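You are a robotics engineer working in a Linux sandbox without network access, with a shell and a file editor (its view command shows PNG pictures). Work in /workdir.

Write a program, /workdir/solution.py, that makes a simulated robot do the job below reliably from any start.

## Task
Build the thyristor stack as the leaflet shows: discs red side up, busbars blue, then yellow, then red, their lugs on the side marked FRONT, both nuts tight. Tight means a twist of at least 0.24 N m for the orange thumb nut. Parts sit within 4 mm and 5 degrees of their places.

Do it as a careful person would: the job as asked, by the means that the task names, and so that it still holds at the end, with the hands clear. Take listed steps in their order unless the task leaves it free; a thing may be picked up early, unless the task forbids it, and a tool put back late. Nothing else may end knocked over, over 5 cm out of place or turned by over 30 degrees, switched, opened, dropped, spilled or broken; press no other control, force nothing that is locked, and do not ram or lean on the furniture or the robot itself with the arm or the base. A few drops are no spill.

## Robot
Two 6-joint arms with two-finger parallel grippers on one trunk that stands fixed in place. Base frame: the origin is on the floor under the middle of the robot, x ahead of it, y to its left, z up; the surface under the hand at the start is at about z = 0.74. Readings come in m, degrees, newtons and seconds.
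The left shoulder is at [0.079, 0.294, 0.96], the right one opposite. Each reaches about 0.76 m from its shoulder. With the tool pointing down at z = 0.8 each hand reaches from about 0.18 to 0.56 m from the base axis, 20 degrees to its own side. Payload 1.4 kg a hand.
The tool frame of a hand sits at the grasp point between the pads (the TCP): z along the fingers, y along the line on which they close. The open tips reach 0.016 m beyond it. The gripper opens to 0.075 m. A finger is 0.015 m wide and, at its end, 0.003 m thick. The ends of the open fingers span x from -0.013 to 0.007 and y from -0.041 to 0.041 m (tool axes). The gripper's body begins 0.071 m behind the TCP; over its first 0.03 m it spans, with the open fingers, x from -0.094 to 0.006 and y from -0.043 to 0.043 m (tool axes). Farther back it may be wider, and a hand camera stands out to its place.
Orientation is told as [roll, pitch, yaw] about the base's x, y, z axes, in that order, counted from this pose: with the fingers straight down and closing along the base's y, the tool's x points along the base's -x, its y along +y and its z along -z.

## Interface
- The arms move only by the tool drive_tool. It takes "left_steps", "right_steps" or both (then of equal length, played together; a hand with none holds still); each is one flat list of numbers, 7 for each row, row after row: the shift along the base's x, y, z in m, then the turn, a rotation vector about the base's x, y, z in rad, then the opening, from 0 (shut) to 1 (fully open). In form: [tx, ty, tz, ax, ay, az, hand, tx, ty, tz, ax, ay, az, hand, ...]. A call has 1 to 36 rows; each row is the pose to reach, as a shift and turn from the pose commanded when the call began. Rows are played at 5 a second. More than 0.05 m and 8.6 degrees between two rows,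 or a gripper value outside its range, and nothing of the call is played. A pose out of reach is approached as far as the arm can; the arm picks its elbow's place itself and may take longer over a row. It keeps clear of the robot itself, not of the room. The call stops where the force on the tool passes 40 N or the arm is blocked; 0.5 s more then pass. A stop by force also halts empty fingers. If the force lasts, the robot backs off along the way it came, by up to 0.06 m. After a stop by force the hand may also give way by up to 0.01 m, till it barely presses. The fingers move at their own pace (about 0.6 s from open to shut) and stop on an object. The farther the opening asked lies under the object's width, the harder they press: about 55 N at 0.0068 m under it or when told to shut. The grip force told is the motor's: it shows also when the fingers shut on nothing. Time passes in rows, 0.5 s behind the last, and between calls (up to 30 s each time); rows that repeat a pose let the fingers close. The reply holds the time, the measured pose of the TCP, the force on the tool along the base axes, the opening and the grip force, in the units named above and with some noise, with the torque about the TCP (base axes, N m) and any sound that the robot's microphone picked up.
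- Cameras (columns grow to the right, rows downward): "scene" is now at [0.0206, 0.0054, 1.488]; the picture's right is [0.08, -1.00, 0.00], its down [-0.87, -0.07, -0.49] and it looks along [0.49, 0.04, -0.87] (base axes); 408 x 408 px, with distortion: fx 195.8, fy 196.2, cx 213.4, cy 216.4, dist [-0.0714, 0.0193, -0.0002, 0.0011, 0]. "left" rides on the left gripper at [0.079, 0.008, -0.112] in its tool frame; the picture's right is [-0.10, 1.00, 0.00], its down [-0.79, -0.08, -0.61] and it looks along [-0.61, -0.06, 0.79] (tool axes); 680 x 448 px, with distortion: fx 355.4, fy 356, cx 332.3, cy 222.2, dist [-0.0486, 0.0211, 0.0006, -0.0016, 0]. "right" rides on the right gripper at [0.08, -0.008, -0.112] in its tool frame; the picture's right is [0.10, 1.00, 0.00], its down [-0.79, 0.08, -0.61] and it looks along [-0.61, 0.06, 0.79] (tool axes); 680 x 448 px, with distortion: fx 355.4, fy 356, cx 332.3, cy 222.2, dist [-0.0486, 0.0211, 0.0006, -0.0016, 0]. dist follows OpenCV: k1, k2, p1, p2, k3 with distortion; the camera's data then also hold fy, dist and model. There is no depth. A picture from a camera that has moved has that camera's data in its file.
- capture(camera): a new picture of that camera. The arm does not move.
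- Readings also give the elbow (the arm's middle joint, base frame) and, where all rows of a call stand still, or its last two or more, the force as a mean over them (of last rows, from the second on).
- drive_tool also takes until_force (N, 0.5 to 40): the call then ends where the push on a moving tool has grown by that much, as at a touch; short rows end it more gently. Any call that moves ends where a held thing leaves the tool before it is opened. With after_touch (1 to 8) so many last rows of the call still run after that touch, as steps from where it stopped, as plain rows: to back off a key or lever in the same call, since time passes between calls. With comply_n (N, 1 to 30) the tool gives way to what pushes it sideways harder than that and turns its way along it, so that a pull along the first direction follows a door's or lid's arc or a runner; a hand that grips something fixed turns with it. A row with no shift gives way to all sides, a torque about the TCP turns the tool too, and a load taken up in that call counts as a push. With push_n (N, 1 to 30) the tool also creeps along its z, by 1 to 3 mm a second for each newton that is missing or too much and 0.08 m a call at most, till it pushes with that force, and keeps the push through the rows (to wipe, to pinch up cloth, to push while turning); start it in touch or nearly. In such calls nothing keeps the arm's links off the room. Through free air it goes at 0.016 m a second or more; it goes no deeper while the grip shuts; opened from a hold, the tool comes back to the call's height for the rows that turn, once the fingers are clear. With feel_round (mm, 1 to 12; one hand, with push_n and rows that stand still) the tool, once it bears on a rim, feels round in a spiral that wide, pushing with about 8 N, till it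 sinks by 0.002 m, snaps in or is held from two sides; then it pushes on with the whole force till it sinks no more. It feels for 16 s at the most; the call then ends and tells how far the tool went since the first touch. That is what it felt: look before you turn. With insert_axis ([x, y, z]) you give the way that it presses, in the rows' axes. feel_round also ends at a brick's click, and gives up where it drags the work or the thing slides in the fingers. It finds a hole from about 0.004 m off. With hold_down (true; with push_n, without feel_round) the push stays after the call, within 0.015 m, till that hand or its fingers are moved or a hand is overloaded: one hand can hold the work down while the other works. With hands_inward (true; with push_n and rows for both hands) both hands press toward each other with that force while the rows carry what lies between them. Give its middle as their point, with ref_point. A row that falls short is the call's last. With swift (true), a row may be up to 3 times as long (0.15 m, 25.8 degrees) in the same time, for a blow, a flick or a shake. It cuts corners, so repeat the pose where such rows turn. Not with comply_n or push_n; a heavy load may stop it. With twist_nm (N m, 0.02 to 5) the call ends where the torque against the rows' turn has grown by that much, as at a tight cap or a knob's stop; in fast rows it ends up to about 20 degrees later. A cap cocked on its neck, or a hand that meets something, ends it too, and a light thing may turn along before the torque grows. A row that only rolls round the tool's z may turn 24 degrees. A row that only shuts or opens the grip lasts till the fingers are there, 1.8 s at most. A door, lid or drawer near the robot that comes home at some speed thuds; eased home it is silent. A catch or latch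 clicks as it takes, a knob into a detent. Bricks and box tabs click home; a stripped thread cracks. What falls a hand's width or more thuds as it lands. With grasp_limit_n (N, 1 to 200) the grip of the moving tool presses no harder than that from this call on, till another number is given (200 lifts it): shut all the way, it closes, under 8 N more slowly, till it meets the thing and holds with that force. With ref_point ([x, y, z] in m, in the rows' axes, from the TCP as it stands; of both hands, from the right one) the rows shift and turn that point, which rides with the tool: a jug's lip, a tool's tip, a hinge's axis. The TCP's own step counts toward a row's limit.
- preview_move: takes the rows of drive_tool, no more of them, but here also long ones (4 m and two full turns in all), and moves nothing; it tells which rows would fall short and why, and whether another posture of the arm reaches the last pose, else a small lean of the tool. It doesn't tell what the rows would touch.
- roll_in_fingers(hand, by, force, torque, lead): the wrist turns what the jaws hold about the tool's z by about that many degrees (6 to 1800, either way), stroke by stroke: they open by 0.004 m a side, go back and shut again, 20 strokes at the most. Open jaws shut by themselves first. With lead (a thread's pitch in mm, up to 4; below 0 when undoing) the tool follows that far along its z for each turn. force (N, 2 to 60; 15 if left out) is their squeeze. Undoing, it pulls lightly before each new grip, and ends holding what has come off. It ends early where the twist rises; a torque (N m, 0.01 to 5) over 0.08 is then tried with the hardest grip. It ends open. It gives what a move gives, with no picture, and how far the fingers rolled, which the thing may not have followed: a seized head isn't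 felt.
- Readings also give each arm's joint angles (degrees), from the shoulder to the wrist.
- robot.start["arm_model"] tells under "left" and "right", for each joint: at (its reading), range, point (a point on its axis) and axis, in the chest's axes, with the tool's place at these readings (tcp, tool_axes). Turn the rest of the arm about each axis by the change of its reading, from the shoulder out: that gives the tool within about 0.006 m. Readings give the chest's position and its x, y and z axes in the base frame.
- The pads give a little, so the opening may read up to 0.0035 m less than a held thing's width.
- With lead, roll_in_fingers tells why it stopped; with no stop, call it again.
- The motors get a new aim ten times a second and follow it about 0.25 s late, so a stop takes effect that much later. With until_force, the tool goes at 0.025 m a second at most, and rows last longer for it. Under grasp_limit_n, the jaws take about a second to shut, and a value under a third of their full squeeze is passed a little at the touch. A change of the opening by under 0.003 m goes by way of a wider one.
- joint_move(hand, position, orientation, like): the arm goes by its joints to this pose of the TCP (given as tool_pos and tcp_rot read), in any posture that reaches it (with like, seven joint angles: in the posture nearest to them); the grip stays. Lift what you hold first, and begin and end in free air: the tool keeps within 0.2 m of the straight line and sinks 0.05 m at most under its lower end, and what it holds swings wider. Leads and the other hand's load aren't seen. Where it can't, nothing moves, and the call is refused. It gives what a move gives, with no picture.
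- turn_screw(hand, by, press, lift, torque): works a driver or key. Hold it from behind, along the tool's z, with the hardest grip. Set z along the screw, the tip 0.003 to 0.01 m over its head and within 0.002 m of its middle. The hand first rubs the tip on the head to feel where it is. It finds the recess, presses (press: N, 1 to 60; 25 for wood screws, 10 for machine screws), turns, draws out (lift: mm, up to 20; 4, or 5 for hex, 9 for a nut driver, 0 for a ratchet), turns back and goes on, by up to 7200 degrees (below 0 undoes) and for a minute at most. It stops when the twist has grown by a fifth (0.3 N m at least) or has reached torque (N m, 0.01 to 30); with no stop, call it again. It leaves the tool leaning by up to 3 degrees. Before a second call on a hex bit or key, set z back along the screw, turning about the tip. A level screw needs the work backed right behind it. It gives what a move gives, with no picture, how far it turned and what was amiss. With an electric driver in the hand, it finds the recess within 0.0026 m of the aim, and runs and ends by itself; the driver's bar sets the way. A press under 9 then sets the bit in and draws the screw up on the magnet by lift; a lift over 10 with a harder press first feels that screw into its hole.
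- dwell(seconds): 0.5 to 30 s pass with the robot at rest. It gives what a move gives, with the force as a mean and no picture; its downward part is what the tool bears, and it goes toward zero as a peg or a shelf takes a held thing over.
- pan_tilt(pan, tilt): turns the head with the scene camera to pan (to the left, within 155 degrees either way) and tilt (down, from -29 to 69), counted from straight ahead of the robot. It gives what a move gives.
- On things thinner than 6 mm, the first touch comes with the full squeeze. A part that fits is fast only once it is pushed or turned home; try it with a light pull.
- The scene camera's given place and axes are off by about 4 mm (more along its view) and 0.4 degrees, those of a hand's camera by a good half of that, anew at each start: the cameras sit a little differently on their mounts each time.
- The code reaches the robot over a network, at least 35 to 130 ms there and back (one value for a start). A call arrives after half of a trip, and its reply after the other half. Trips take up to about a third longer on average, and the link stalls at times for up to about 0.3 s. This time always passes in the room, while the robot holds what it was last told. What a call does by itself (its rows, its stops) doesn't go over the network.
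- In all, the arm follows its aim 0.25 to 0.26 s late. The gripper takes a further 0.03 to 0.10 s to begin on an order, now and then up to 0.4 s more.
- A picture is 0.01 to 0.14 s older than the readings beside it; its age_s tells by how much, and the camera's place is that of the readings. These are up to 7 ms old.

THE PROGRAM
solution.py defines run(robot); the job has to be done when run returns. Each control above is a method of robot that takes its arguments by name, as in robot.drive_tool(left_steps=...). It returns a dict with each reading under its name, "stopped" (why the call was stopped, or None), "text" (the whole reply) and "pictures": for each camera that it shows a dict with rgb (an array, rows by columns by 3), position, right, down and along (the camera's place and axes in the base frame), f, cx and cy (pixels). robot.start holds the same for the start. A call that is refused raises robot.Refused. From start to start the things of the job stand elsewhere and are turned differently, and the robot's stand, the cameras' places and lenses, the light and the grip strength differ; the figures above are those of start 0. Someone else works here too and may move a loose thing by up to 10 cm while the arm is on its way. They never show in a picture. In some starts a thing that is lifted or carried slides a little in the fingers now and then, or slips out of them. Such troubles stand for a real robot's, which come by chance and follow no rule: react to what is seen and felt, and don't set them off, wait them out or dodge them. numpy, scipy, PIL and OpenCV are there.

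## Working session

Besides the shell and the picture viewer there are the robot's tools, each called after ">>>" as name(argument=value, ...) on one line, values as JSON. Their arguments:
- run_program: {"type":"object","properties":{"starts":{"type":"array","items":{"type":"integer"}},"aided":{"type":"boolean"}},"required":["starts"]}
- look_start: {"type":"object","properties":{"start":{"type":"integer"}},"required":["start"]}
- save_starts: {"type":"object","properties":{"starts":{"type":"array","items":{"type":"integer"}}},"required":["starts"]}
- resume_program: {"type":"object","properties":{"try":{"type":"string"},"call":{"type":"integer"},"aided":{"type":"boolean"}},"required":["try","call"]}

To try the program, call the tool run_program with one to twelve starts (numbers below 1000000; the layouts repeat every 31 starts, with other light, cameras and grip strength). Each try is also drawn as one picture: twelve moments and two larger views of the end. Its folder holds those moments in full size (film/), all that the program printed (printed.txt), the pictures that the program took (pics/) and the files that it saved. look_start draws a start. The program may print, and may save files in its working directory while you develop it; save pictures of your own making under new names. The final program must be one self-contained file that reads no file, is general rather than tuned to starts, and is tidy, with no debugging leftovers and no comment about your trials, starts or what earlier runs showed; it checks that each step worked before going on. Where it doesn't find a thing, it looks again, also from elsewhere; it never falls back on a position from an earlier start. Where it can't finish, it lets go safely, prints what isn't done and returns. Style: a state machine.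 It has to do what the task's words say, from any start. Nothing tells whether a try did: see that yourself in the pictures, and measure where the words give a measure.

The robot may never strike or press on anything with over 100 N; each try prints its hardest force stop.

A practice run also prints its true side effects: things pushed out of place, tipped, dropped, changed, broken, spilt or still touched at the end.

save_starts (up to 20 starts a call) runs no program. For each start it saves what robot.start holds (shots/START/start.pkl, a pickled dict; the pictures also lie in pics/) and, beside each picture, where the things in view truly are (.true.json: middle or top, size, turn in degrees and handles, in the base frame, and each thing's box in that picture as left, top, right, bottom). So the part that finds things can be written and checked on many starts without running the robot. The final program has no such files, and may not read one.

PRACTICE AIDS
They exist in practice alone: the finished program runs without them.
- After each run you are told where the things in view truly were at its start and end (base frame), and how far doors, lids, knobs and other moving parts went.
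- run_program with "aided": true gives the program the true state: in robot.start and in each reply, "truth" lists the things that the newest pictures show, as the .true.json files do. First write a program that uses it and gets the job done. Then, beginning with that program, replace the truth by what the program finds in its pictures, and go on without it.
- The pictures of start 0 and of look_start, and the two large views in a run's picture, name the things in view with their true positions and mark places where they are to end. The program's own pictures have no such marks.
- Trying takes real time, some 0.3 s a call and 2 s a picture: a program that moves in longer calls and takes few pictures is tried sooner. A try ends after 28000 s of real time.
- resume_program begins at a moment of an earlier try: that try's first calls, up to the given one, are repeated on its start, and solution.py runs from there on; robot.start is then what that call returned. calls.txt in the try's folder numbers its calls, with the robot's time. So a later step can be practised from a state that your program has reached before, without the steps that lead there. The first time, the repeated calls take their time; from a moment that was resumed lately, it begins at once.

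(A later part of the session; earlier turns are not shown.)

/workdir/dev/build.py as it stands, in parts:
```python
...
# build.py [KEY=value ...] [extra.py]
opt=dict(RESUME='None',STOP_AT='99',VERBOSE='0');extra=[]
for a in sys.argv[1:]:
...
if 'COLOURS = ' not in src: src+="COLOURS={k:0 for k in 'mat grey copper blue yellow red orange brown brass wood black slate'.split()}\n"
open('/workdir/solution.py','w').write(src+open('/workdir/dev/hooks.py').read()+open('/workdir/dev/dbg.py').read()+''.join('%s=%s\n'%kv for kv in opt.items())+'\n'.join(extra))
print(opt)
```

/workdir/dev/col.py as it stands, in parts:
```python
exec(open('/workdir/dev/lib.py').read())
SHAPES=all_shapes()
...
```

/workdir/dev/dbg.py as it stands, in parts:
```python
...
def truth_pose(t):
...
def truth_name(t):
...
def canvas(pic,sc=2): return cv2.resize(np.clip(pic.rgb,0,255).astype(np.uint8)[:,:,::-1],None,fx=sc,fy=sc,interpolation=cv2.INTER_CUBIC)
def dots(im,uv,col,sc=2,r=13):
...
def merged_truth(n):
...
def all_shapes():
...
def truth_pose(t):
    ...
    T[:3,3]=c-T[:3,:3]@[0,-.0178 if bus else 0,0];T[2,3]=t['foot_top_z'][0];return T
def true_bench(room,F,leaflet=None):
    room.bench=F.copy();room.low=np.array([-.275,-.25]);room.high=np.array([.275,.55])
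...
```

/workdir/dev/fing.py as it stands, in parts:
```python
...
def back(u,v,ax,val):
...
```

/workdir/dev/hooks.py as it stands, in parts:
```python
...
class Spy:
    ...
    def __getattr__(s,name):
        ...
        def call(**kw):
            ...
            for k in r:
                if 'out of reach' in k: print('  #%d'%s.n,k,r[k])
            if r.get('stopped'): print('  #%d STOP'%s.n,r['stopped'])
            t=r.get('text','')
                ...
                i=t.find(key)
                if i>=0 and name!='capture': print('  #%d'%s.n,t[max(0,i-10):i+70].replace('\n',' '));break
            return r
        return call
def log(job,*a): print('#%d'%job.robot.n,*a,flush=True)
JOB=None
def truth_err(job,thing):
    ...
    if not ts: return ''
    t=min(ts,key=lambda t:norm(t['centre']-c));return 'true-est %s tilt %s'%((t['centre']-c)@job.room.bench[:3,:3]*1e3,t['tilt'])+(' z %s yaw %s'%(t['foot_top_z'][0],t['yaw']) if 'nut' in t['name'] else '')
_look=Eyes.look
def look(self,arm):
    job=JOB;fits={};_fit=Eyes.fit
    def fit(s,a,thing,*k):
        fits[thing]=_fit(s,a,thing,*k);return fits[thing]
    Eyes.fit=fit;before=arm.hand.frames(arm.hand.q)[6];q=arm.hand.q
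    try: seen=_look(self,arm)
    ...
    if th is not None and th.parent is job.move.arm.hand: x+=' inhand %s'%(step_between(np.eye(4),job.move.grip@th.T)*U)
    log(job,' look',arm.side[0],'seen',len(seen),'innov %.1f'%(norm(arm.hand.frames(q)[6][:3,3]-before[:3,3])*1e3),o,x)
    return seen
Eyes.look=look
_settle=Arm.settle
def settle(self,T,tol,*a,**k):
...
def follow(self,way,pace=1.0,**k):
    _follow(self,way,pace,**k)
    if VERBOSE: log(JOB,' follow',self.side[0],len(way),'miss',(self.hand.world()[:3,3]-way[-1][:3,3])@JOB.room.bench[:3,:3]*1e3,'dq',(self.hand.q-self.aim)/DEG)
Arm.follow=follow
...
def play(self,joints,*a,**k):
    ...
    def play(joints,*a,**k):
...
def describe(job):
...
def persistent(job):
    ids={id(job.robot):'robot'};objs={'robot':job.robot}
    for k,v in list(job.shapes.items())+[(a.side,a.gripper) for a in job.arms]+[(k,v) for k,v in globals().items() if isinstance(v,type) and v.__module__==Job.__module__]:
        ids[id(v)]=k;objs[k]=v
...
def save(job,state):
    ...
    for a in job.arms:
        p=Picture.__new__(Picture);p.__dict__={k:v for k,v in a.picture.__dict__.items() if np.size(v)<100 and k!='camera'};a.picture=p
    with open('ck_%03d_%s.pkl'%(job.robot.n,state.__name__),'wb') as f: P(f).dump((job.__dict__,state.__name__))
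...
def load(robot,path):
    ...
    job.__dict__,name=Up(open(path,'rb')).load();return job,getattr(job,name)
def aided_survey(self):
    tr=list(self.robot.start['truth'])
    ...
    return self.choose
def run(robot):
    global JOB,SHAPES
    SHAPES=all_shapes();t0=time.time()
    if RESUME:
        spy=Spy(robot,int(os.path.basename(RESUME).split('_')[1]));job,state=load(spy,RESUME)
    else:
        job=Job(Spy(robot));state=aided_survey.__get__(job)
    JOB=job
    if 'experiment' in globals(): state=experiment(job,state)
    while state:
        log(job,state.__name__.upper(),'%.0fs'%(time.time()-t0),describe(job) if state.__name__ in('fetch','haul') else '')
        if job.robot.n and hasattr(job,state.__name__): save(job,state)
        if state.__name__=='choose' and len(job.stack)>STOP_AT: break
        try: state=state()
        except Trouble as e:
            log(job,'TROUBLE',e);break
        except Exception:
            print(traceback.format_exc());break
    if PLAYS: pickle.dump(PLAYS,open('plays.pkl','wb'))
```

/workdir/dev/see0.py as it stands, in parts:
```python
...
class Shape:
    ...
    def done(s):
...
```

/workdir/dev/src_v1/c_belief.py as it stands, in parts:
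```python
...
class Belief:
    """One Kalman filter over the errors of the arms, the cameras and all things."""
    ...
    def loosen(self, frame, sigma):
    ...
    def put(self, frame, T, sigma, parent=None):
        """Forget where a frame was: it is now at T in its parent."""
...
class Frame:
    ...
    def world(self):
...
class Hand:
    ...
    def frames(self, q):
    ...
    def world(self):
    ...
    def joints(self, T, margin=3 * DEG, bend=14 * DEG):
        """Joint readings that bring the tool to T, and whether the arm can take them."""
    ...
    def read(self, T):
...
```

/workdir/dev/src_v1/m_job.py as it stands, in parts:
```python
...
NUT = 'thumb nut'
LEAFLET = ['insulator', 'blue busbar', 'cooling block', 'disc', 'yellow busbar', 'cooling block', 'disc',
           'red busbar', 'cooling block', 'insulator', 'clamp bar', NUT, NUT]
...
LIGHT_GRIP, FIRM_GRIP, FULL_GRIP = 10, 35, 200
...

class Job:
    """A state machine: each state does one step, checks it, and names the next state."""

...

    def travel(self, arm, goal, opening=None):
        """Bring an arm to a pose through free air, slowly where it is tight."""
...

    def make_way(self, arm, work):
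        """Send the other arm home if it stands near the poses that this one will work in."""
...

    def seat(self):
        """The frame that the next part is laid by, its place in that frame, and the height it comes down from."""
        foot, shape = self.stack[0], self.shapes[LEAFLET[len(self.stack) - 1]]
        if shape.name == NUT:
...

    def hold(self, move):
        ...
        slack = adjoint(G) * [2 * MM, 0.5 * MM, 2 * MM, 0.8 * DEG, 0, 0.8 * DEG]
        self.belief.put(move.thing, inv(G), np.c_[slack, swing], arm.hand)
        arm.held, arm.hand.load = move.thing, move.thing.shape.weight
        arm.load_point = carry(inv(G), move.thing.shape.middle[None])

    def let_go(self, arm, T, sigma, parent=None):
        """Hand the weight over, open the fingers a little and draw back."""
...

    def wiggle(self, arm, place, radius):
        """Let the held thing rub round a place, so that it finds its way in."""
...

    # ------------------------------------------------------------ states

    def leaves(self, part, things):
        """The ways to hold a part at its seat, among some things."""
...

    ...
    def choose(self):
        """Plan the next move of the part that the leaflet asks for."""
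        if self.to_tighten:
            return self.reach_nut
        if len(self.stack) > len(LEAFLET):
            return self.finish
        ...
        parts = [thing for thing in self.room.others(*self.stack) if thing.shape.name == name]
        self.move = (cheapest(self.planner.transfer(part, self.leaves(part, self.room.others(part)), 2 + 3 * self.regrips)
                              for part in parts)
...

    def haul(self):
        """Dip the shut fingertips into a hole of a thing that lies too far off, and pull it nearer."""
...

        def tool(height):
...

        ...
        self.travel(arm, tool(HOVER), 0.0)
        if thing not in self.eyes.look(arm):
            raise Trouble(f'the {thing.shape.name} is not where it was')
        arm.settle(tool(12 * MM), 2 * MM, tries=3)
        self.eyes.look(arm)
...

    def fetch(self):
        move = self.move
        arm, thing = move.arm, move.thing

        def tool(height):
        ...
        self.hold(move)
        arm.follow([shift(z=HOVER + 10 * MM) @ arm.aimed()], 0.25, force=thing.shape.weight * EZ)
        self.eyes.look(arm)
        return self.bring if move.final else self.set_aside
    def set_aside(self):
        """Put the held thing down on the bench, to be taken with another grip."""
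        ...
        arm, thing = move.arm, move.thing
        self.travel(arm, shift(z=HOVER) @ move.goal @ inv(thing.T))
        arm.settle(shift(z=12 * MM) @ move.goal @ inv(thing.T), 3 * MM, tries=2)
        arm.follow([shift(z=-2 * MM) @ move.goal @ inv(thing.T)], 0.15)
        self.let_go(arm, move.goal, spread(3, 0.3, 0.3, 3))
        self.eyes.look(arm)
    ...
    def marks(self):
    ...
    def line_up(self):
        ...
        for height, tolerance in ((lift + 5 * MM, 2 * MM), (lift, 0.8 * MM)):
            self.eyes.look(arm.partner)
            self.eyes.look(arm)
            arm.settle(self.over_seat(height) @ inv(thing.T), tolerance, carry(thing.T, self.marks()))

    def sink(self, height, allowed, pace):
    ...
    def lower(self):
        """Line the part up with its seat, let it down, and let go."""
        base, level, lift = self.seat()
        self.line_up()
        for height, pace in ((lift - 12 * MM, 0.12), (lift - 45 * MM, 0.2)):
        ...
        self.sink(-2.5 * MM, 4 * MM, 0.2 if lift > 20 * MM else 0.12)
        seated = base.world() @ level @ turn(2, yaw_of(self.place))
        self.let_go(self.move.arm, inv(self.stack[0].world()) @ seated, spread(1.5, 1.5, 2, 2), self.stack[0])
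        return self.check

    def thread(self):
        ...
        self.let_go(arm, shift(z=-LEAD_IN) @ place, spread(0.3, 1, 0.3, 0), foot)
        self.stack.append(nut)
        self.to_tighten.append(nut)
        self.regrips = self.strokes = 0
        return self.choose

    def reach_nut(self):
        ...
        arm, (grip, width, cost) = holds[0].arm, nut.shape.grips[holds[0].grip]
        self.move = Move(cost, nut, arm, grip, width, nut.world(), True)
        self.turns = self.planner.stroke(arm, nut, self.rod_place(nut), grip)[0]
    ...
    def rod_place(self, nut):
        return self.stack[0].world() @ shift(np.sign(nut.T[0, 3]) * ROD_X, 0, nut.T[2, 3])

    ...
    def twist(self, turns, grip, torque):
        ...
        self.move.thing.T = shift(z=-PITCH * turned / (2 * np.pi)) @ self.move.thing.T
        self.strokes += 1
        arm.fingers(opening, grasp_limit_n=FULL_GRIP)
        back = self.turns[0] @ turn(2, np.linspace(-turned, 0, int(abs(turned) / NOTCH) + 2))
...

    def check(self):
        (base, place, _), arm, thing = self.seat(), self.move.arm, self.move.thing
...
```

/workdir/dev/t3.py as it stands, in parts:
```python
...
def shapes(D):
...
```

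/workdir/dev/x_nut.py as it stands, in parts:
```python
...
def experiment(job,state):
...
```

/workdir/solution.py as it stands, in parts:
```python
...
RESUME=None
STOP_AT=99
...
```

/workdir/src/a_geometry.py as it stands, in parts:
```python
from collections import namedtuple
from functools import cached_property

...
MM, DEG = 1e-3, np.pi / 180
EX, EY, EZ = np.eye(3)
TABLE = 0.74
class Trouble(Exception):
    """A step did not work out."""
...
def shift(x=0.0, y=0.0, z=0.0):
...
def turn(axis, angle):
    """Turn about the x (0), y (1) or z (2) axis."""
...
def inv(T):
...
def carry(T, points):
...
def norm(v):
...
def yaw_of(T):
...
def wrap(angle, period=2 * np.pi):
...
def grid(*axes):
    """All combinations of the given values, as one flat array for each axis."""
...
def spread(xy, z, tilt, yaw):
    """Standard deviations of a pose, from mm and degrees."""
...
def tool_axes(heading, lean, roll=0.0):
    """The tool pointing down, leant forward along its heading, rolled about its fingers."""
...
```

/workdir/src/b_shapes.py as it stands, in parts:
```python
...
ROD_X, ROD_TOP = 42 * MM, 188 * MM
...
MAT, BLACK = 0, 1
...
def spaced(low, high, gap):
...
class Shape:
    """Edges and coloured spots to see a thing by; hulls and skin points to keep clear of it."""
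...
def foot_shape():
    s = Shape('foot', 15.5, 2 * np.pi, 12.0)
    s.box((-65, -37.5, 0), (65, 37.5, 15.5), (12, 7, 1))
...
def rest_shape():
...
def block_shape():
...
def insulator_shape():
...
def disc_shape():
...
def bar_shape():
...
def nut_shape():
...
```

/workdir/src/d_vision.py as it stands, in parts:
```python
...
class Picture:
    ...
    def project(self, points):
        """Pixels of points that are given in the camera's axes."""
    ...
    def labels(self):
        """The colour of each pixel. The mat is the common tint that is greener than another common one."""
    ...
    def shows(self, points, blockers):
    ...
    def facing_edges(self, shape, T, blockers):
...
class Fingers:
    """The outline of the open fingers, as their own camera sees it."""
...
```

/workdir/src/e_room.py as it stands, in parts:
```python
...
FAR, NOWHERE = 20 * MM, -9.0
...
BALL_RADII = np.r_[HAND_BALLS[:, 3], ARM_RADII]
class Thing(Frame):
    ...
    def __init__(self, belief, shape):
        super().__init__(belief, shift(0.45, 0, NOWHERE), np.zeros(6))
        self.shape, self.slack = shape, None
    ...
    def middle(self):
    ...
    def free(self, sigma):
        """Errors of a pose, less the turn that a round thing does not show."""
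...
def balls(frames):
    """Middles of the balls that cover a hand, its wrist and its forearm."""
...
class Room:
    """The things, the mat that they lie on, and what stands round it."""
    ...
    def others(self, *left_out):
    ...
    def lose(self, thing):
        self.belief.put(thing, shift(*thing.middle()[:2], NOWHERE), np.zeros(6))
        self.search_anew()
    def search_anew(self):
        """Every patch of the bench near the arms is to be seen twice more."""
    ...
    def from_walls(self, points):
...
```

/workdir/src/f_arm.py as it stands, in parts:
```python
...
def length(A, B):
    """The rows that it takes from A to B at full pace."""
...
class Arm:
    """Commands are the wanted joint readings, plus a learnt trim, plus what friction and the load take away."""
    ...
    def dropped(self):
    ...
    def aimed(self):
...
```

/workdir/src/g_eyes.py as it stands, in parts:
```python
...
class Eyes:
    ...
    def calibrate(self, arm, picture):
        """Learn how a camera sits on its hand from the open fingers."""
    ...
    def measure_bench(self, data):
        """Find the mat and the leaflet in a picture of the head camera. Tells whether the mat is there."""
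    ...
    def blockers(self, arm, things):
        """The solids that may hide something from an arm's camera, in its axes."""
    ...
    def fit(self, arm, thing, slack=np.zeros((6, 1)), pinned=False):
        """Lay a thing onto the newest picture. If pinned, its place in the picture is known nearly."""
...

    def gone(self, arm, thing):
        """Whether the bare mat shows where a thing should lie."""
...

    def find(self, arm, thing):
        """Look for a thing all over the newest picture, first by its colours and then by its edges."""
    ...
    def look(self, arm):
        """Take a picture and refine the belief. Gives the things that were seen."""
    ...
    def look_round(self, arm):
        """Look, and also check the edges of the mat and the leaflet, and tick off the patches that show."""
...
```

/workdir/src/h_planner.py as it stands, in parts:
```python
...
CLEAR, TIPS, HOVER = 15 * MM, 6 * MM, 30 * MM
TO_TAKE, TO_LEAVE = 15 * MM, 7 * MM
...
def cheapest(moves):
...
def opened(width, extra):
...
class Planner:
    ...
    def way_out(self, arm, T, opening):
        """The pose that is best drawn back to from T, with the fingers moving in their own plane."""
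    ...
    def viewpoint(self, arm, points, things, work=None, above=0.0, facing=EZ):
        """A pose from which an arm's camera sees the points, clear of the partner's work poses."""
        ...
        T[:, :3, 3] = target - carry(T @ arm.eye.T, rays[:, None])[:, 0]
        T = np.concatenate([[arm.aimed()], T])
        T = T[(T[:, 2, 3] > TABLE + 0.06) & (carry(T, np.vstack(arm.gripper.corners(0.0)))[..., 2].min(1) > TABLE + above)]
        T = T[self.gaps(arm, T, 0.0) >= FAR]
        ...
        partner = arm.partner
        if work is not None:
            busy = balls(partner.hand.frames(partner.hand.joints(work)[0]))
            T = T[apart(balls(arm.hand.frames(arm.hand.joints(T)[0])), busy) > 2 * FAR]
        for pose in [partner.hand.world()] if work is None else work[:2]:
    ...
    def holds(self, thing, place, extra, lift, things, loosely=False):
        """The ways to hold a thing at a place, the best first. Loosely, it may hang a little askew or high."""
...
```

```bash
cd /workdir; python3 - <<'E'
def sub(f,a,b,n=1):
    s=open(f).read();assert s.count(a)>=1,(f,a);open(f,'w').write(s.replace(a,b) if n==0 else s.replace(a,b,n))
sub('src/a_geometry.py','from functools','from contextlib import suppress\nfrom functools')
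sub('src/b_shapes.py',"Shape('foot', 15.5, 2 * np.pi, 12.0)","Shape('foot', 15.5, np.pi, 12.0)")
sub('src/e_room.py',"shift(0.45, 0, NOWHERE), np.zeros(6))","shift(0.45, 0, NOWHERE) @ turn(2, -np.pi / 2), np.zeros(6))")
sub('src/e_room.py',"self.belief.put(thing, shift(*thing.middle()[:2], NOWHERE), np.zeros(6))","self.belief.put(thing, shift(z=NOWHERE) @ thing.world(), np.zeros(6))")
f='src/g_eyes.py'
s=open(f).read();a=s.index('    def gone(');b=s.index('    def find(')
s=s[:a]+'''    def colours(self, arm, thing):
        """The colours that show where a thing should be, and those that it has there."""
        T, spots = inv(arm.eye.world()) @ thing.world(), thing.shape.spots
        points = carry(T, spots[:, :3])
        shown = ((spots[:, 3:6] @ T[:3, :3].T * points).sum(1) < -0.25 * norm(points)) & (spots[:, 6] != MAT)
        shown[shown] = arm.picture.shows(points[shown], self.blockers(arm, self.room.others(thing)))
        u, v = arm.picture.project(points[shown]).round().astype(int).T
        return arm.picture.labels[v, u], spots[shown, 6]

    def gone(self, arm, thing):
        """Whether the bare mat shows where a thing should lie."""
        found = self.colours(arm, thing)[0] if thing.parent is None else []
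        return len(found) >= 8 and (found == MAT).mean() > 0.65

'''+s[b:]
open(f,'w').write(s)
sub('src/h_planner.py',"""        T = np.concatenate([[arm.aimed()], T])
""","""        if work is not None:
            T[0] = arm.aimed()
""")

f='src/m_job.py'
s=open(f).read()
a=s.index('class Job');b=s.index('    def travel(')
s=s[:a].rstrip('\n')+'''
MOST_FAILURES = 8


class Job:
    """A state machine: each state does one step, checks it, and names the next state."""

    def __init__(self, robot):
        self.robot, self.belief = robot, Belief()
        self.shapes = {shape.name: shape for shape in (
            foot_shape(), disc_shape(), block_shape(), insulator_shape(), bar_shape(), nut_shape(),
            busbar_shape('blue', -22), busbar_shape('yellow', 0), busbar_shape('red', 22), rest_shape())}
        self.arms = left, right = [Arm(robot, self.belief, side) for side in ('left', 'right')]
        left.partner, right.partner = right, left
        stock = [shape for name, shape in self.shapes.items() for _ in range(LEAFLET.count(name) or 1)]
        self.room = Room(self.belief, stock, np.array([arm.hand.place[:3, 3] for arm in self.arms]))
        self.eyes, self.planner = Eyes(self.belief, self.room), Planner(self.room, self.arms)
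        self.foot, self.stack, self.to_tighten, self.move = self.room.things[0], [], [], None
        self.views = self.regrips = self.failures = 0
        for arm in self.arms:
            self.eyes.calibrate(arm, arm.picture)

    # ------------------------------------------------------------ helpers

'''+s[b:]
open(f,'w').write(s)
sub(f,"""    def seat(self):""","""    def inspect(self, arm, points, **how):
        \"\"\"Send the other arm home, and bring this one's camera to where it sees some points.\"\"\"
        self.travel(arm.partner, arm.partner.home, 0.0)
        self.travel(arm, self.planner.viewpoint(arm, points, self.room.others(), **how), 0.0)

    def seat(self):""")
sub(f,"foot, shape = self.stack[0], self.shapes","foot, shape = self.foot, self.shapes")
sub(f,"""        self.belief.put(move.thing, inv(G), np.c_[slack, swing], arm.hand)
        arm.held, arm.hand.load = move.thing, move.thing.shape.weight
""","""        self.belief.put(move.thing, inv(G), np.c_[slack, swing], arm.hand)
        move.thing.slack = 3 * np.c_[slack, swing]
        arm.held, arm.hand.load, arm.gripped = move.thing, move.thing.shape.weight, arm.opening
""")
s=open(f).read();a=s.index('    def let_go(');b=s.index('    def wiggle(')
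s=s[:a]+'''    def raise_clear(self, arm):
        """Lift the held thing over its neighbours, or off the rods."""
        thing = arm.held
        place = (inv(self.foot.world()) @ thing.world())[:3, 3]
        if thing.shape.symmetry and norm(place[:2]) < 15 * MM:
            height = ROD_TOP + 15 * MM - place[2]
        else:
            height = np.clip(TABLE + 0.3 - thing.world()[2, 3], 0, HOVER + 10 * MM)
        poses = shift(z=np.linspace(0, max(height, 0), 9)) @ arm.aimed()
        reached = np.logical_and.accumulate(arm.hand.joints(poses, DEG, 8 * DEG)[1]).sum()
        arm.follow([poses[max(reached - 1, 0)]], 0.25, force=thing.shape.weight * EZ)

    def release(self, arm, T, sigma, parent=None):
        """The held thing now lies at T."""
        thing, arm.held, arm.hand.load = arm.held, None, 0.0
        thing.slack = None
        self.belief.put(thing, T, thing.free(sigma), parent)

    def let_go(self, arm, T, sigma, parent=None):
        """Hand the weight over, open the fingers a little and draw back."""
        opening = opened(self.move.width, TO_LEAVE)
        self.release(arm, T, sigma, parent)
        arm.play(np.tile(arm.aim, (5, 1)), [arm.asked] * 3 + [opening] * 2, force=0 * EZ)
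        arm.follow([self.planner.way_out(arm, arm.aimed(), opening)], 0.3)

    def withdraw(self, arm):
        """Let go of whatever is between the fingers, and back out of a tight place."""
        opening = opened(arm.opening, TO_LEAVE) if arm.asked < arm.opening - 2 * MM else arm.asked
        arm.play(np.tile(arm.aim, (4, 1)), opening, force=0 * EZ, grasp_limit_n=FULL_GRIP)
        if self.planner.gaps(arm, arm.aimed()[None], opening)[0] < FAR:
            arm.follow([self.planner.way_out(arm, arm.aimed(), opening)], 0.3)

'''+s[b:]
open(f,'w').write(s)
sub(f,"""    # ------------------------------------------------------------ states

""","""    # ------------------------------------------------------------ states: finding things

    def survey(self):
        \"\"\"Measure the bench with the head camera, and again when the arms are out of its way.\"\"\"
        if not self.eyes.measure_bench(self.robot.start['pictures']['scene']):
            self.turn_head()
        for arm in self.arms:
            homes = shift(0.26, arm.sign * np.arange(0.36, 0.15, -0.04), 1.02) @ tool_axes(0.0, 10 * DEG)
            gaps = self.room.from_walls(balls(arm.hand.frames(arm.hand.joints(homes)[0]))) - BALL_RADII
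            arm.home = homes[np.minimum(gaps.min(1), 40 * MM).argmax()]
            self.travel(arm, arm.home, 0.0)
        if not self.eyes.measure_bench(self.robot.capture(camera='scene')['pictures']['scene']):
            self.turn_head()
        return self.search

    def turn_head(self):
        for pan in (0, 35, -35):
            self.robot.pan_tilt(pan=pan, tilt=58)
            if self.eyes.measure_bench(self.robot.capture(camera='scene')['pictures']['scene']):
                return
        raise Trouble('the bench is not seen')

    def search(self):
        \"\"\"Look at one more part of the bench, till all is found or all is seen. At first each hand looks twice.\"\"\"
        room, lost = self.room, self.room.lost()
        if not (lost and room.unseen.max() > 0) and (self.stack or self.views >= 4):
            self.views = 0
            return self.choose if self.stack else self.read_foot
        last = lost[0].middle() if lost and self.stack else room.patches.mean(0) * [1, 0, 1]
        arm = sorted(self.arms, key=lambda arm: -np.sign(last[1]) * arm.sign)[self.views // 2 % 2]
        cost = norm(room.patches[:, :2] - last[:2]) + 0.7 * norm(room.patches - arm.hand.place[:3, 3])
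        cost += (room.unseen <= 0) - 0.15 * room.unseen
        distances = norm(room.patches - room.patches[cost.argmin()])
        self.views += 1
        room.unseen -= distances < 0.06
        self.inspect(arm, room.patches[distances < 0.16] + 0.025 * EZ, above=0.22 if self.foot.lost() else 0.06)
        self.eyes.look_round(arm)
        return self.search

    def read_foot(self):
        \"\"\"The front of the foot is its lettered side: the near one, unless that is blank.\"\"\"
        foot = self.foot
        if foot.lost():
            raise Trouble('the foot is not found')
        face = np.stack(grid(spaced(-56, 56, 1), [-38], spaced(5, 11, 1)), 1) * MM
        arm = min(self.arms, key=lambda arm: (inv(foot.T) @ arm.hand.place)[1, 3])
        self.inspect(arm, carry(foot.T, face[::29]), above=0.05, facing=-foot.T[:3, 1])
        lettered = self.eyes.lettered(arm, carry(foot.T, face)) if foot in self.eyes.look(arm) else None
        if lettered is None:
            raise Trouble('the side of the foot is not seen')
        if not lettered:
            self.belief.put(foot, foot.T @ turn(2, np.pi), spread(2, 0.2, 0.15, 2))
        self.stack.append(foot)
        return self.choose

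    # ------------------------------------------------------------ states: stacking

""")
sub(f,"""        if self.to_tighten:
            return self.reach_nut
""","""        if not self.stack or self.room.lost() and self.room.unseen.max() > 0:
            return self.search
        if self.foot.lost():
            raise Trouble('the foot is not found')
        if self.to_tighten:
            return self.reach_nut
""")
sub(f,"""        self.move = (cheapest(self.planner.transfer(part""","""        parts = [part for part in parts if part.parent is self.foot] or parts
        if not parts:
            raise Trouble(f'the {name} is not found')
        self.eyes.moved = False
        self.move = (cheapest(self.planner.transfer(part""")
sub(f,"""        if thing not in self.eyes.look(arm):
            raise Trouble(f'the {thing.shape.name} is not where it was')
        arm.settle(tool(12 * MM), 2 * MM, tries=3)""","""        if not self.as_planned(arm, thing, tool):
            return self.choose
        arm.settle(tool(12 * MM), 2 * MM, tries=3)""")
sub(f,"""        if thing not in self.eyes.look(arm):
            raise Trouble(f'the {thing.shape.name} is not where it was')
        surprise""","""        if not self.as_planned(arm, thing, tool):
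            return self.choose
        surprise""")
sub(f,"""    def haul(self):""","""    def as_planned(self, arm, thing, tool):
        \"\"\"Look from over a thing: it must be seen, and nothing may have been moved since the plan was made.\"\"\"
        seen = thing in self.eyes.look(arm)
        if not seen and thing.parent is None and not thing.lost():
            if self.failures:
                self.room.lose(thing)
            raise Trouble(f'the {thing.shape.name} is not seen')
        return not thing.lost() and not self.eyes.moved and length(arm.aimed(), tool(HOVER)) < 1.2

    def haul(self):""")
sub(f,"""        arm.follow([shift(z=HOVER + 10 * MM) @ arm.aimed()], 0.25, force=thing.shape.weight * EZ)
""","""        self.raise_clear(arm)
""")
sub(f,"""        self.travel(arm, shift(z=HOVER) @ move.goal @ inv(thing.T))
        arm.settle(shift(z=12 * MM) @ move.goal @ inv(thing.T), 3 * MM, tries=2)
        arm.follow([shift(z=-2 * MM) @ move.goal @ inv(thing.T)], 0.15)
""","""        tool = move.goal @ move.grip
        droop = max(move.goal[2, 3] - carry(tool @ thing.T, thing.shape.corners)[:, 2].min(), 0)
        self.make_way(arm, [tool, shift(z=0.1) @ tool])
        self.travel(arm, shift(z=HOVER + droop) @ tool)
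        arm.settle(shift(z=12 * MM + droop) @ tool, 3 * MM, tries=2)
        arm.follow([shift(z=-2 * MM) @ tool], 0.15)
""")
sub(f,"arm, thing = move.arm, move.thing\n        tool = move.goal","arm, thing = move.arm, move.thing\n        tool = move.goal")
sub(f,"""            self.eyes.look(arm.partner)
            self.eyes.look(arm)
            arm.settle(self.over_seat(height) @ inv(thing.T), tolerance, carry(thing.T, self.marks()))
""","""            seen = self.eyes.look(arm.partner) + self.eyes.look(arm)
            if self.foot not in seen or length(thing.world(), self.over_seat(height)) > 2:
                raise Trouble('the stack is not seen under the part')
            arm.settle(self.over_seat(height) @ inv(thing.T), tolerance, carry(thing.T, self.marks()))
""")
sub(f,"""        seated = base.world() @ level @ turn(2, yaw_of(self.place))
        self.let_go(self.move.arm, inv(self.stack[0].world()) @ seated, spread(1.5, 1.5, 2, 2), self.stack[0])
        return self.check
""","""        if not self.move.thing.shape.symmetry:
            self.wiggle(self.move.arm, self.over_seat(-2.5 * MM), 2.5 * MM)
        self.let_go(self.move.arm, self.seated(), spread(1.5, 1.5, 2, 2), self.foot)
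        self.belief.loosen(self.foot, spread(0.5, 0, 0, 0.5))
        return self.check

    def seated(self):
        base, level, _ = self.seat()
        return inv(self.foot.world()) @ base.world() @ level @ turn(2, yaw_of(self.place))

    def check(self):
        \"\"\"See that the part sits in its place; if it does not, it will be taken up again.\"\"\"
        arm, thing = self.move.arm, self.move.thing
        seen = self.eyes.look(arm) + self.eyes.look(arm.partner)
        for viewer in (arm, arm.partner):
            if thing not in seen:
                self.inspect(viewer, carry(thing.world(), thing.shape.spots[:, :3] + thing.shape.spots[:, 3:6] * MM))
                seen = self.eyes.look(viewer)
        if thing not in seen and np.mean(np.equal(*self.eyes.colours(arm.partner, thing)).tolist() + [0]) < 0.3:
            self.room.lose(thing)
            raise Trouble(f'the {thing.shape.name} is not on the stack')
        off = inv(self.seated()) @ thing.T
        if norm(off[:2, 3]) > 3.5 * MM or abs(off[2, 3]) > 2 * MM or off[2, 2] < np.cos(3.5 * DEG):
            raise Trouble(f'the {thing.shape.name} does not sit in its place')
        return self.done_with(thing)

    def done_with(self, thing):
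        self.stack.append(thing)
        self.regrips = self.failures = self.strokes = self.planner.whim = 0
        return self.choose

    # ------------------------------------------------------------ states: the nuts
""")
sub(f,"""        base, level, lift = self.seat()
        self.line_up()""","""        lift = self.seat()[2]
        self.line_up()""")
sub(f,"""        self.stack.append(nut)
        self.to_tighten.append(nut)
        self.regrips = self.strokes = 0
        return self.choose
""","""        self.to_tighten.append(nut)
        return self.done_with(nut)
""")
sub(f,"nut.world(), True)","nut.world(), True, holds[0])")
sub(f,"return self.stack[0].world() @ shift(np.sign","return self.foot.world() @ shift(np.sign")
sub(f,"""        self.strokes += 1
""","""        self.belief.loosen(self.foot, spread(0.2, 0, 0, 0.2))
        self.strokes += 1
""")
s=open(f).read();a=s.rindex('    def check(self):')
s=s[:a]+'''    # ------------------------------------------------------------ states: troubles and the end

    def react(self, trouble):
        print(f'Trouble: {trouble}.')
        self.failures += 1
        self.planner.whim = min(self.failures, 3)
        return self.recover if self.failures <= MOST_FAILURES else self.give_up

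    def recover(self):
        """Back out of a step that went wrong. A part in the hand gets another go, or is put down to be taken anew."""
        if any(arm.home is None for arm in self.arms):
            return self.survey
        for arm in self.arms:
            if arm.dropped():
                return self.after_drop
            if arm.held:
                self.raise_clear(arm)
                self.eyes.look(arm)
                if self.failures > 1:
                    self.travel(arm.partner, arm.partner.home, 0.0)
                if self.move.final and self.failures % 3 and not self.foot.lost():
                    return self.bring
                self.move = self.planner.put_back(self.move) or self.move
                return self.bring if self.move.final else self.set_aside
        for arm in self.arms:
            self.withdraw(arm)
        for arm in sorted(self.arms, key=lambda arm: length(arm.aimed(), arm.home)):
            self.travel(arm, arm.home, 0.0)
        if self.room.lost():
            self.room.search_anew()
        return self.choose

    def after_drop(self):
        """A part has slipped out. Over its seat it may have fallen into place; otherwise it must be sought."""
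        arm, thing = self.move.arm, self.move.thing
        over_seat = self.move.final and norm((thing.world() - self.move.goal)[:2, 3]) < 12 * MM
        if over_seat and thing.shape.name != NUT:
            self.release(arm, self.seated(), spread(3, 2, 4, 3), self.foot)
            self.withdraw(arm)
            return self.check
        self.release(arm, thing.world(), np.zeros(6))
        self.room.lose(thing)
        self.withdraw(arm)
        return self.choose

    def give_up(self):
        """Put down what is held, draw back, and tell what is left undone."""
        for arm in [arm for arm in self.arms if arm.home is not None]:
            with suppress(Trouble):
                if arm.held and not arm.dropped():
                    self.raise_clear(arm)
                    self.move = self.planner.put_back(self.move) or self.move._replace(final=True)
                    if not self.move.final:
                        self.set_aside()
            with suppress(Trouble):
                if arm.held and not arm.dropped():
                    poses = shift(z=-np.arange(60) * 5 * MM) @ arm.aimed()
                    arm.follow([poses[np.argmin(self.planner.gaps(arm, poses) > 2 * MM)]], 0.2)
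            with suppress(Trouble):
                arm.held = None
                self.withdraw(arm)
                self.travel(arm, arm.home)
        missing = LEAFLET[max(len(self.stack) - 1, 0):]
        print(f'Not done. Not on the stack: {", ".join(missing) or "nothing"}. '
              f'Nuts not tight: {missing.count(NUT) + len(self.to_tighten)}.')

    def finish(self):
        for arm in self.arms:
            self.travel(arm, arm.home)
        print('The stack is built, and both nuts are tight.')
'''
open(f,'w').write(s)
open('src/z_run.py','w').write('''def run(robot):
    job = Job(robot)
    state = job.survey
    while state:
        try:
            state = state()
        except Trouble as trouble:
            state = job.react(trouble)
''')

# ---- dev side
f='dev/hooks.py'
s=open(f).read();a=s.index('def aided_survey')
s=s[:a]+'''def run(robot):
    global JOB,SHAPES
    SHAPES=all_shapes();t0=time.time()
    if RESUME:
        spy=Spy(robot,int(os.path.basename(RESUME).split('_')[1]));job,state=load(spy,RESUME)
    else:
        job=Job(Spy(robot));state=job.survey
    JOB=job;troubles=0
    if 'experiment' in globals(): state=experiment(job,state)
    while state:
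        log(job,state.__name__.upper(),'%.0fs'%(time.time()-t0),describe(job) if state.__name__ in('fetch','haul') else '')
        if job.robot.n and hasattr(job,state.__name__): save(job,state)
        if state.__name__=='choose' and len(job.stack)>STOP_AT: break
        try: state=state()
        except Trouble as e:
            log(job,'TROUBLE',e);troubles+=1
            if troubles>MAX_TROUBLES: break
            state=job.react(e)
        except Exception:
            print(traceback.format_exc());break
    if PLAYS: pickle.dump(PLAYS,open('plays.pkl','wb'))
    if LOGFILE: open('log.txt','w').write(''.join(LOGFILE))
'''
s=s.replace("def log(job,*a): print('#%d'%job.robot.n,*a,flush=True)","""LOGFILE=[]
def log(job,*a):
    line=' '.join(map(str,('#%d'%job.robot.n,*a)));LOGFILE.append(line+'\\n')
    if a[0] in('TROUBLE','FINISH','GIVE_UP'): print(line,flush=True)
def BENCH(job): return job.foot.T if not job.foot.lost() else turn(2,-135*DEG)""")
s=s.replace("job.room.bench","BENCH(job)").replace("JOB.room.bench","BENCH(JOB)")
s=s.replace("    def fit(s,a,thing,*k):\n        fits[thing]=_fit(s,a,thing,*k);return fits[thing]","    def fit(s,a,thing,*k,**kw):\n        fits[thing]=_fit(s,a,thing,*k,**kw);return fits[thing]")
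s=s.replace("    Eyes.fit=fit;before","    lost=set(job.room.lost());Eyes.fit=fit;before")
s=s.replace("    log(job,' look'","    x+=''.join(' LOST '+t.shape.name for t in set(job.room.lost())-lost)\n    log(job,' look'")
s=s.replace("_settle=Arm.settle","""_find=Eyes.find
def find(self,arm,thing):
    a=thing.world();r=_find(self,arm,thing)
    if r: log(JOB,' found',thing.shape.name,'moved %.0f'%(norm((thing.world()-a)[:2,3])*1e3) if a[2,3]>0 else '',truth_err(JOB,thing))
    return r
Eyes.find=find
_settle=Arm.settle""")
s=s.replace("if 'out of reach' in k: print('  #%d'%s.n,k,r[k])","if 'out of reach' in k: log(JOB,'  !!',k,r[k])").replace("print('  #%d STOP'%s.n,r['stopped'])","log(JOB,'  STOP',r['stopped'])").replace("print('  #%d'%s.n,t[max(0,i-10):i+70].replace('\\n',' '))","log(JOB,'  !!',t[max(0,i-10):i+70].replace('\\n',' '))")
s=s.replace("list(job.shapes.items())+","list(job.shapes.items())+").replace("if np.size(v)<100 and k!='camera'","if np.size(v)<100")
open(f,'w').write(s)
sub('dev/build.py',"VERBOSE='0')","VERBOSE='0',MAX_TROUBLES='6')")
s=open('dev/build.py').read().split('\n');open('dev/build.py','w').write('\n'.join(l for l in s if 'COLOURS' not in l))
s=open('dev/lib.py').read().split('\n');open('dev/lib.py','w').write('\n'.join(l for l in s if 'COLOURS' not in l))
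s=open('dev/dbg.py').read();open('dev/dbg.py','w').write(s[:s.index('def true_bench')])
E
cat > dev/det.py <<'E'
# bench + detector on the start pictures:  det.py start...
exec(open('/workdir/dev/lib.py').read())
SHAPES=all_shapes()
class R:
    def __init__(s,n): s.start=pickle.load(open(f'/workdir/shots/{n}/start.pkl','rb'))
    def capture(s,camera): return s.start
_h=Gripper(1),Gripper(-1)
Gripper=lambda s:_h[s<0]
for k in 'foot rest block insulator disc bar nut'.split():
    sh=globals()[k+'_shape']();globals()[k+'_shape']=(lambda sh:lambda:sh)(sh)
busbar_shape=lambda c,x:SHAPES[c+' busbar']
np.set_printoptions(precision=0)
for n in list(map(int,sys.argv[1:])) or range(31):
    job=Job(R(n));tr=merged_truth(n);t0=time.time();room=job.room
    F=truth_pose(([t for t in tr if t['name']=='stack foot']+[dict(name='',centre=[.544,-.021,.83],yaw=-135,tilt=0,foot_top_z=[.74,.9])])[0])
    ok=job.eyes.measure_bench(job.robot.start['pictures']['scene'])
    def bench(F):
        c=carry(inv(F)@room.mat.T,room.mat.shape.corners)[::2,:2];L=inv(F)@room.leaflet.T;M=inv(F)@room.mat.T;m=M[:2,3];c=c[np.argsort(np.arctan2(*(c-m).T[::-1]))]
        return 'mat %s yaw %.1f walls %d'%(np.r_[c[0],c[1]]*1e3,wrap(yaw_of(M),np.pi/2)/DEG,len(room.mat.shape.slabs))+(' no leaflet' if room.leaflet.lost() else ' leaflet %s/%.0f'%(L[:2,3]*1e3,yaw_of(L)/DEG))
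    print(n,ok and bench(F),*['true %s/%.0f'%((inv(F)@truth_pose(t))[:2,3]*1e3,yaw_of(inv(F)@truth_pose(t))/DEG) for t in tr if t['name']=='leaflet'],'%.1fs'%(time.time()-t0))
    ims=[]
    for a in job.arms:
        t0=time.time();job.eyes.look_round(a);ims.append((a,canvas(a.picture,1),time.time()-t0))
    errs=[];G=np.eye(4) if job.foot.lost() else F@inv(job.foot.T)
    for th in room.others():
        ts=[truth_pose(t) for t in tr if truth_name(t)==th.shape.name]
        if not ts: errs.append(th.shape.name[:4]+'?');continue
        W=G@th.T;T=min(ts,key=lambda T:norm((T-W)[:3,3]));e=norm((T-W)[:3,3])*1e3;y=abs(wrap(yaw_of(T)-yaw_of(W),th.shape.symmetry))/DEG if th.shape.symmetry else 0
        if e>5 or y>3: errs.append('%s %.0fmm/%.0f'%(th.shape.name[:5],e,y))
    print('    abs',(G@job.foot.T-job.foot.T)[:2,3]*1e3,'lost',[t.shape.name[:5] for t in room.lost()],'off',errs,'%.1fs %.1fs'%(ims[0][2],ims[1][2]),'' if job.foot.lost() else bench(job.foot.T),flush=True)
    if len(sys.argv)>1:
        for a,im,_ in ims:
            for th in room.others()+[room.mat,room.leaflet]:
                T=inv(a.eye.world())@th.T;e=a.picture.facing_edges(th.shape,T,Fingers.solids)
                dots(im,a.picture.project(carry(T,e[:,:3])),(0,255,255),1)
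        pal=np.array([(80,160,80),(0,0,0),(190,190,190),(200,150,80),(255,0,0),(0,255,255),(0,0,255),(0,140,255),(60,110,200),(30,50,100),(0,130,130),(150,200,240)],np.uint8)
        cv2.imwrite(f'/tmp/det_{n}_dbg.png',np.hstack([x[::-1,::-1] for a,im,_ in ims for x in(im,pal[a.picture.labels])]))
E
python3 dev/build.py; timeout 570 python3 dev/det.py
```

```text
{'RESUME': 'None', 'STOP_AT': '99', 'VERBOSE': '0', 'MAX_TROUBLES': '6'}
0 mat [-267. -252.  283. -252.] yaw 0.0 walls 2 leaflet [ 2. -3.]/-59 0.2s
    abs [0. 0.] lost ['foot', 'cooli', 'cooli', 'cooli', 'insul', 'insul', 'thumb', 'blue ', 'red b', 'busba'] off ['thumb 5mm/0', 'yello 7mm/0'] 1.4s 1.6s 
1 mat [-285. -251.  277. -255.] yaw -0.5 walls 2 leaflet [-3. 16.]/-60 0.2s
    abs [0. 0.] lost ['foot', 'disc', 'cooli', 'cooli', 'cooli', 'insul', 'insul', 'clamp', 'thumb', 'thumb'] off ['disc 8mm/0', 'blue  9mm/1', 'yello 10mm/1', 'red b 11mm/1', 'busba 9mm/1'] 1.8s 1.2s 
2 mat [-271. -249.  284. -249.] yaw 0.0 walls 2 leaflet [33. -6.]/-66 0.2s
    abs [0. 0.] lost ['foot', 'disc', 'disc', 'cooli', 'cooli', 'cooli', 'insul', 'clamp', 'thumb', 'thumb', 'blue ', 'busba'] off ['yello 7mm/1', 'red b 9mm/1'] 1.1s 1.8s 
3 mat [-291. -255.  272. -250.] yaw 0.5 walls 2 leaflet [ 5. 33.]/-71 0.2s
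    abs [0. 0.] lost ['foot', 'disc', 'cooli', 'cooli', 'cooli', 'insul', 'thumb', 'thumb'] off ['disc 11mm/0', 'insul 12mm/0', 'clamp 12mm/0', 'blue  8mm/1', 'yello 9mm/1', 'red b 9mm/0', 'busba 9mm/1'] 1.7s 1.2s 
4 mat [-269. -264.  287. -264.] yaw 0.0 walls 2 leaflet [128.  56.]/-149 0.1s
    abs [0. 0.] lost ['foot', 'cooli', 'cooli', 'cooli', 'insul', 'thumb', 'thumb', 'red b', 'busba'] off ['disc 10mm/0', 'disc 8mm/0', 'insul 8mm/0', 'clamp 15mm/0', 'blue  19mm/1', 'yello 19mm/0'] 1.4s 1.1s 
5 mat [-278. -254.  284. -254.] yaw 0.0 walls 2 leaflet [47. 67.]/174 0.2s
    abs [0. 0.] lost ['foot', 'disc', 'cooli', 'clamp', 'thumb', 'thumb', 'red b', 'busba'] off ['disc 22mm/0', 'cooli 23mm/2', 'cooli 22mm/1', 'insul 21mm/0', 'insul 21mm/0', 'blue  19mm/1', 'yello 16mm/1'] 1.0s 0.7s 
6 mat [-257. -259.  282. -259.] yaw 0.0 walls 2 leaflet [37. 41.]/178 true [-23. 304.]/6 0.1s
    abs [0. 0.] lost ['foot', 'cooli', 'cooli', 'cooli', 'clamp', 'thumb', 'thumb', 'yello', 'red b', 'busba'] off ['disc 9mm/0', 'disc 8mm/0', 'insul 12mm/0', 'insul 8mm/0', 'blue  9mm/0'] 1.4s 1.3s 
7 mat [-272. -259.  275. -255.] yaw 0.5 walls 2 leaflet [185. -75.]/-91 true [ -8. 286.]/-9 0.1s
    abs [8. 1.] lost ['cooli', 'cooli', 'thumb', 'blue ', 'yello', 'red b', 'busba'] off [] 1.3s 1.4s mat [-272. -251.  275. -256.] yaw -0.5 walls 2 leaflet [178. -72.]/-92
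8 mat [-252. -263.  300. -239.] yaw 2.5 walls 2 leaflet [33. 23.]/-66 0.1s
    abs [0. 0.] lost ['foot', 'disc', 'insul', 'clamp', 'thumb', 'thumb'] off ['disc 12mm/0', 'cooli 13mm/2', 'cooli 13mm/1', 'cooli 14mm/1', 'insul 11mm/0', 'blue  8mm/1', 'yello 10mm/1', 'red b 8mm/0', 'busba 6mm/1'] 1.2s 0.7s 
9 mat [-275. -260.  285. -250.] yaw 1.0 walls 2 leaflet [ 16. -19.]/-88 true [ 18. 298.]/-8 0.1s
    abs [0. 0.] lost ['foot', 'disc', 'disc', 'cooli', 'cooli', 'cooli', 'insul', 'insul', 'thumb', 'thumb', 'busba'] off ['clamp 8mm/3', 'blue  10mm/2', 'yello 10mm/3', 'red b 11mm/2'] 1.4s 1.5s 
10 mat [-272. -248.  272. -258.] yaw -1.0 walls 2 leaflet [44. 57.]/175 0.1s
    abs [0. 0.] lost ['foot', 'cooli', 'cooli', 'clamp', 'thumb', 'thumb', 'yello', 'red b', 'busba'] off ['disc 7mm/0', 'disc 7mm/0', 'cooli 8mm/1', 'insul 7mm/0', 'insul 6mm/0', 'blue  7mm/1'] 1.3s 0.9s 
11 mat [-278. -261.  276. -261.] yaw 0.0 walls 2 leaflet [-13.  -3.]/-88 0.2s
    abs [0. 0.] lost ['foot', 'disc', 'cooli', 'cooli', 'cooli', 'insul', 'insul', 'clamp', 'thumb', 'thumb', 'red b', 'busba'] off ['blue  7mm/0', 'yello 11mm/0'] 1.0s 1.6s 
12 mat [-260. -259.  285. -259.] yaw 0.0 walls 2 leaflet [ 86. 448.]/111 0.1s
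    abs [ 2. -7.] lost ['cooli', 'cooli', 'cooli', 'clamp', 'thumb', 'thumb', 'blue '] off ['foot?', 'disc 6mm/0', 'red b 11mm/0', 'busba 18mm/0'] 1.2s 1.6s mat [-264. -254.  282. -248.] yaw 0.5 walls 2 leaflet [ 96. 453.]/111
13 mat [-281. -259.  279. -259.] yaw 0.0 walls 2 leaflet [176. -18.]/-80 0.2s
    abs [0. 0.] lost ['foot', 'cooli', 'insul', 'insul', 'thumb', 'blue ', 'yello', 'red b', 'busba'] off ['disc 12mm/0', 'disc 13mm/0', 'cooli 12mm/1', 'cooli 14mm/1', 'clamp 18mm/0', 'thumb 15mm/0'] 1.0s 0.6s 
14 mat [-267. -248.  285. -252.] yaw -0.5 walls 2 leaflet [223.  32.]/-115 0.1s
    abs [2. 9.] lost ['cooli', 'cooli', 'thumb', 'blue ', 'yello', 'red b', 'busba'] off [] 1.4s 0.9s mat [-276. -251.  276. -252.] yaw -0.1 walls 2 leaflet [214.  31.]/-114
15 mat [-279. -262.  274. -262.] yaw 0.0 walls 2 leaflet [ -7. -21.]/-93 0.2s
    abs [0. 0.] lost ['foot', 'disc', 'disc', 'cooli', 'cooli', 'cooli', 'insul', 'insul', 'clamp', 'thumb', 'thumb'] off ['blue  10mm/0', 'yello 8mm/0', 'red b 11mm/0', 'busba 8mm/0'] 1.5s 1.0s 
16 mat [-288. -245.  277. -250.] yaw -0.5 walls 2 leaflet [22. -7.]/-75 true [ 36. 265.]/-5 0.2s
    abs [0. 0.] lost ['foot', 'disc', 'cooli', 'cooli', 'insul', 'insul', 'clamp', 'thumb', 'thumb'] off ['disc 13mm/0', 'cooli 14mm/1', 'blue  11mm/1', 'yello 10mm/1', 'red b 6mm/1', 'busba 9mm/1'] 1.4s 1.3s 
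17 mat [-284. -252.  277. -257.] yaw -0.5 walls 2 leaflet [-131.   -9.]/-79 true [ 30. 248.]/2 0.1s
    abs [-0.  1.] lost ['disc', 'cooli', 'cooli', 'cooli', 'clamp'] off [] 1.4s 1.4s mat [-286. -250.  275. -253.] yaw -0.2 walls 2 leaflet [-131.  -11.]/-79
18 mat [-271. -256.  279. -251.] yaw 0.5 walls 2 leaflet [ 6. 47.]/-180 0.1s
    abs [0. 0.] lost ['foot', 'cooli', 'cooli', 'clamp', 'thumb', 'thumb', 'red b', 'busba'] off ['disc 20mm/0', 'disc 18mm/0', 'cooli 18mm/1', 'insul 20mm/0', 'insul 21mm/0', 'blue  25mm/1', 'yello 25mm/1'] 1.3s 0.9s 
19 mat [-271. -253.  277. -253.] yaw 0.0 walls 2 leaflet [166. -58.]/-113 true [-27. 280.]/-0 0.1s
    abs [-5. -3.] lost ['disc', 'cooli', 'cooli', 'insul', 'thumb', 'blue ', 'yello', 'red b', 'busba'] off [] 1.6s 0.9s mat [-270. -252.  277. -251.] yaw 0.1 walls 2 leaflet [173. -55.]/-112
20 mat [-273. -258.  280. -253.] yaw 0.5 walls 2 leaflet [-49.  84.]/177 true [-25. 302.]/-6 0.1s
    abs [0. 0.] lost ['foot', 'cooli', 'cooli', 'clamp', 'thumb', 'thumb', 'red b'] off ['disc 14mm/0', 'disc 13mm/0', 'cooli 12mm/0', 'insul 12mm/0', 'insul 13mm/0', 'blue  14mm/1', 'yello 14mm/1', 'busba 13mm/1'] 1.6s 0.9s 
21 mat [-276. -253.  281. -253.] yaw 0.0 walls 2 leaflet [32.  3.]/-63 0.1s
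    abs [0. 0.] lost ['foot', 'disc', 'cooli', 'cooli', 'cooli', 'insul', 'thumb', 'thumb', 'yello', 'busba'] off ['disc 7mm/0', 'insul 8mm/0', 'clamp 9mm/0', 'blue  10mm/1', 'red b 5mm/0'] 1.5s 1.3s 
22 mat [-279. -250.  276. -255.] yaw -0.5 walls 2 leaflet [ 38. -11.]/-59 0.1s
    abs [0. 0.] lost ['foot', 'disc', 'insul', 'clamp', 'thumb', 'thumb', 'blue ', 'yello', 'busba'] off ['cooli 9mm/2', 'cooli 7mm/1', 'cooli 9mm/1', 'insul 7mm/0', 'red b 14mm/1'] 0.9s 0.5s 
23 mat [-273. -245.  279. -255.] yaw -1.0 walls 2 leaflet [  5. 289.]/1 0.1s
    abs [ 2. -4.] lost ['cooli', 'cooli', 'cooli', 'thumb', 'thumb'] off ['disc 6mm/0', 'insul 5mm/0', 'clamp 10mm/3', 'blue  16mm/0', 'yello 8mm/0', 'red b 8mm/0', 'busba 54mm/1'] 1.8s 0.6s mat [-269. -249.  282. -248.] yaw 0.1 walls 2 leaflet [  3. 291.]/2
24 mat [-273. -263.  276. -263.] yaw 0.0 walls 2 leaflet [169. -33.]/-104 0.2s
    abs [ 8. -1.] lost ['disc', 'cooli', 'cooli', 'cooli', 'clamp', 'thumb', 'thumb', 'blue ', 'yello', 'red b', 'busba'] off [] 1.7s 1.1s mat [-275. -251.  274. -253.] yaw -0.2 walls 2 leaflet [164. -27.]/-104
25 mat [-276. -267.  280. -257.] yaw 1.0 walls 2 leaflet [22.  0.]/-68 0.1s
    abs [0. 0.] lost ['foot', 'disc', 'insul', 'clamp', 'thumb', 'thumb'] off ['disc 10mm/0', 'cooli 10mm/2', 'cooli 9mm/1', 'cooli 13mm/2', 'insul 8mm/0', 'blue  6mm/2'] 0.9s 0.5s 
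26 mat [-280. -259.  275. -259.] yaw 0.0 walls 2 leaflet [ 3. 23.]/-64 0.1s
    abs [0. 0.] lost ['foot', 'cooli', 'insul', 'clamp', 'thumb', 'thumb'] off ['disc 10mm/0', 'disc 12mm/0', 'cooli 7mm/1', 'insul 8mm/0', 'blue  14mm/1', 'yello 15mm/1', 'red b 14mm/1'] 1.2s 1.1s 
27 mat [-287. -249.  268. -253.] yaw -0.5 walls 2 leaflet [159. -53.]/-115 true [-31. 297.]/-11 0.2s
    abs [0. 0.] lost ['foot', 'disc', 'cooli', 'cooli', 'cooli', 'insul', 'thumb', 'thumb', 'blue ', 'yello', 'red b', 'busba'] off ['disc 16mm/0', 'insul 18mm/0', 'clamp 19mm/1'] 1.3s 1.0s 
28 mat [-273. -253.  279. -248.] yaw 0.5 walls 2 leaflet [  8. -19.]/-86 true [ 32. 298.]/5 0.2s
    abs [0. 0.] lost ['foot', 'disc', 'disc', 'cooli', 'insul', 'insul', 'thumb', 'thumb'] off ['blue  10mm/1', 'busba 22mm/0'] 1.4s 0.8s 
29 mat [-261. -263.  290. -249.] yaw 1.5 walls 2 leaflet [ 42. -12.]/-66 true [  4. 262.]/-3 0.2s
    abs [0. 0.] lost ['foot', 'disc', 'insul', 'thumb', 'thumb', 'blue ', 'busba'] off ['disc 6mm/0', 'clamp 7mm/0', 'yello 10mm/1', 'red b 11mm/1'] 0.8s 0.8s 
30 mat [-280. -247.  273. -257.] yaw -1.0 walls 2 leaflet [19. 77.]/177 true [-13. 293.]/-6 0.1s
    abs [18. 16.] lost ['cooli', 'insul', 'clamp', 'thumb', 'thumb', 'yello', 'red b', 'busba'] off ['blue  7mm/0'] 1.2s 0.8s mat [-339. -256.  215. -252.] yaw 0.4 walls 2 leaflet [-8. 78.]/180
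```

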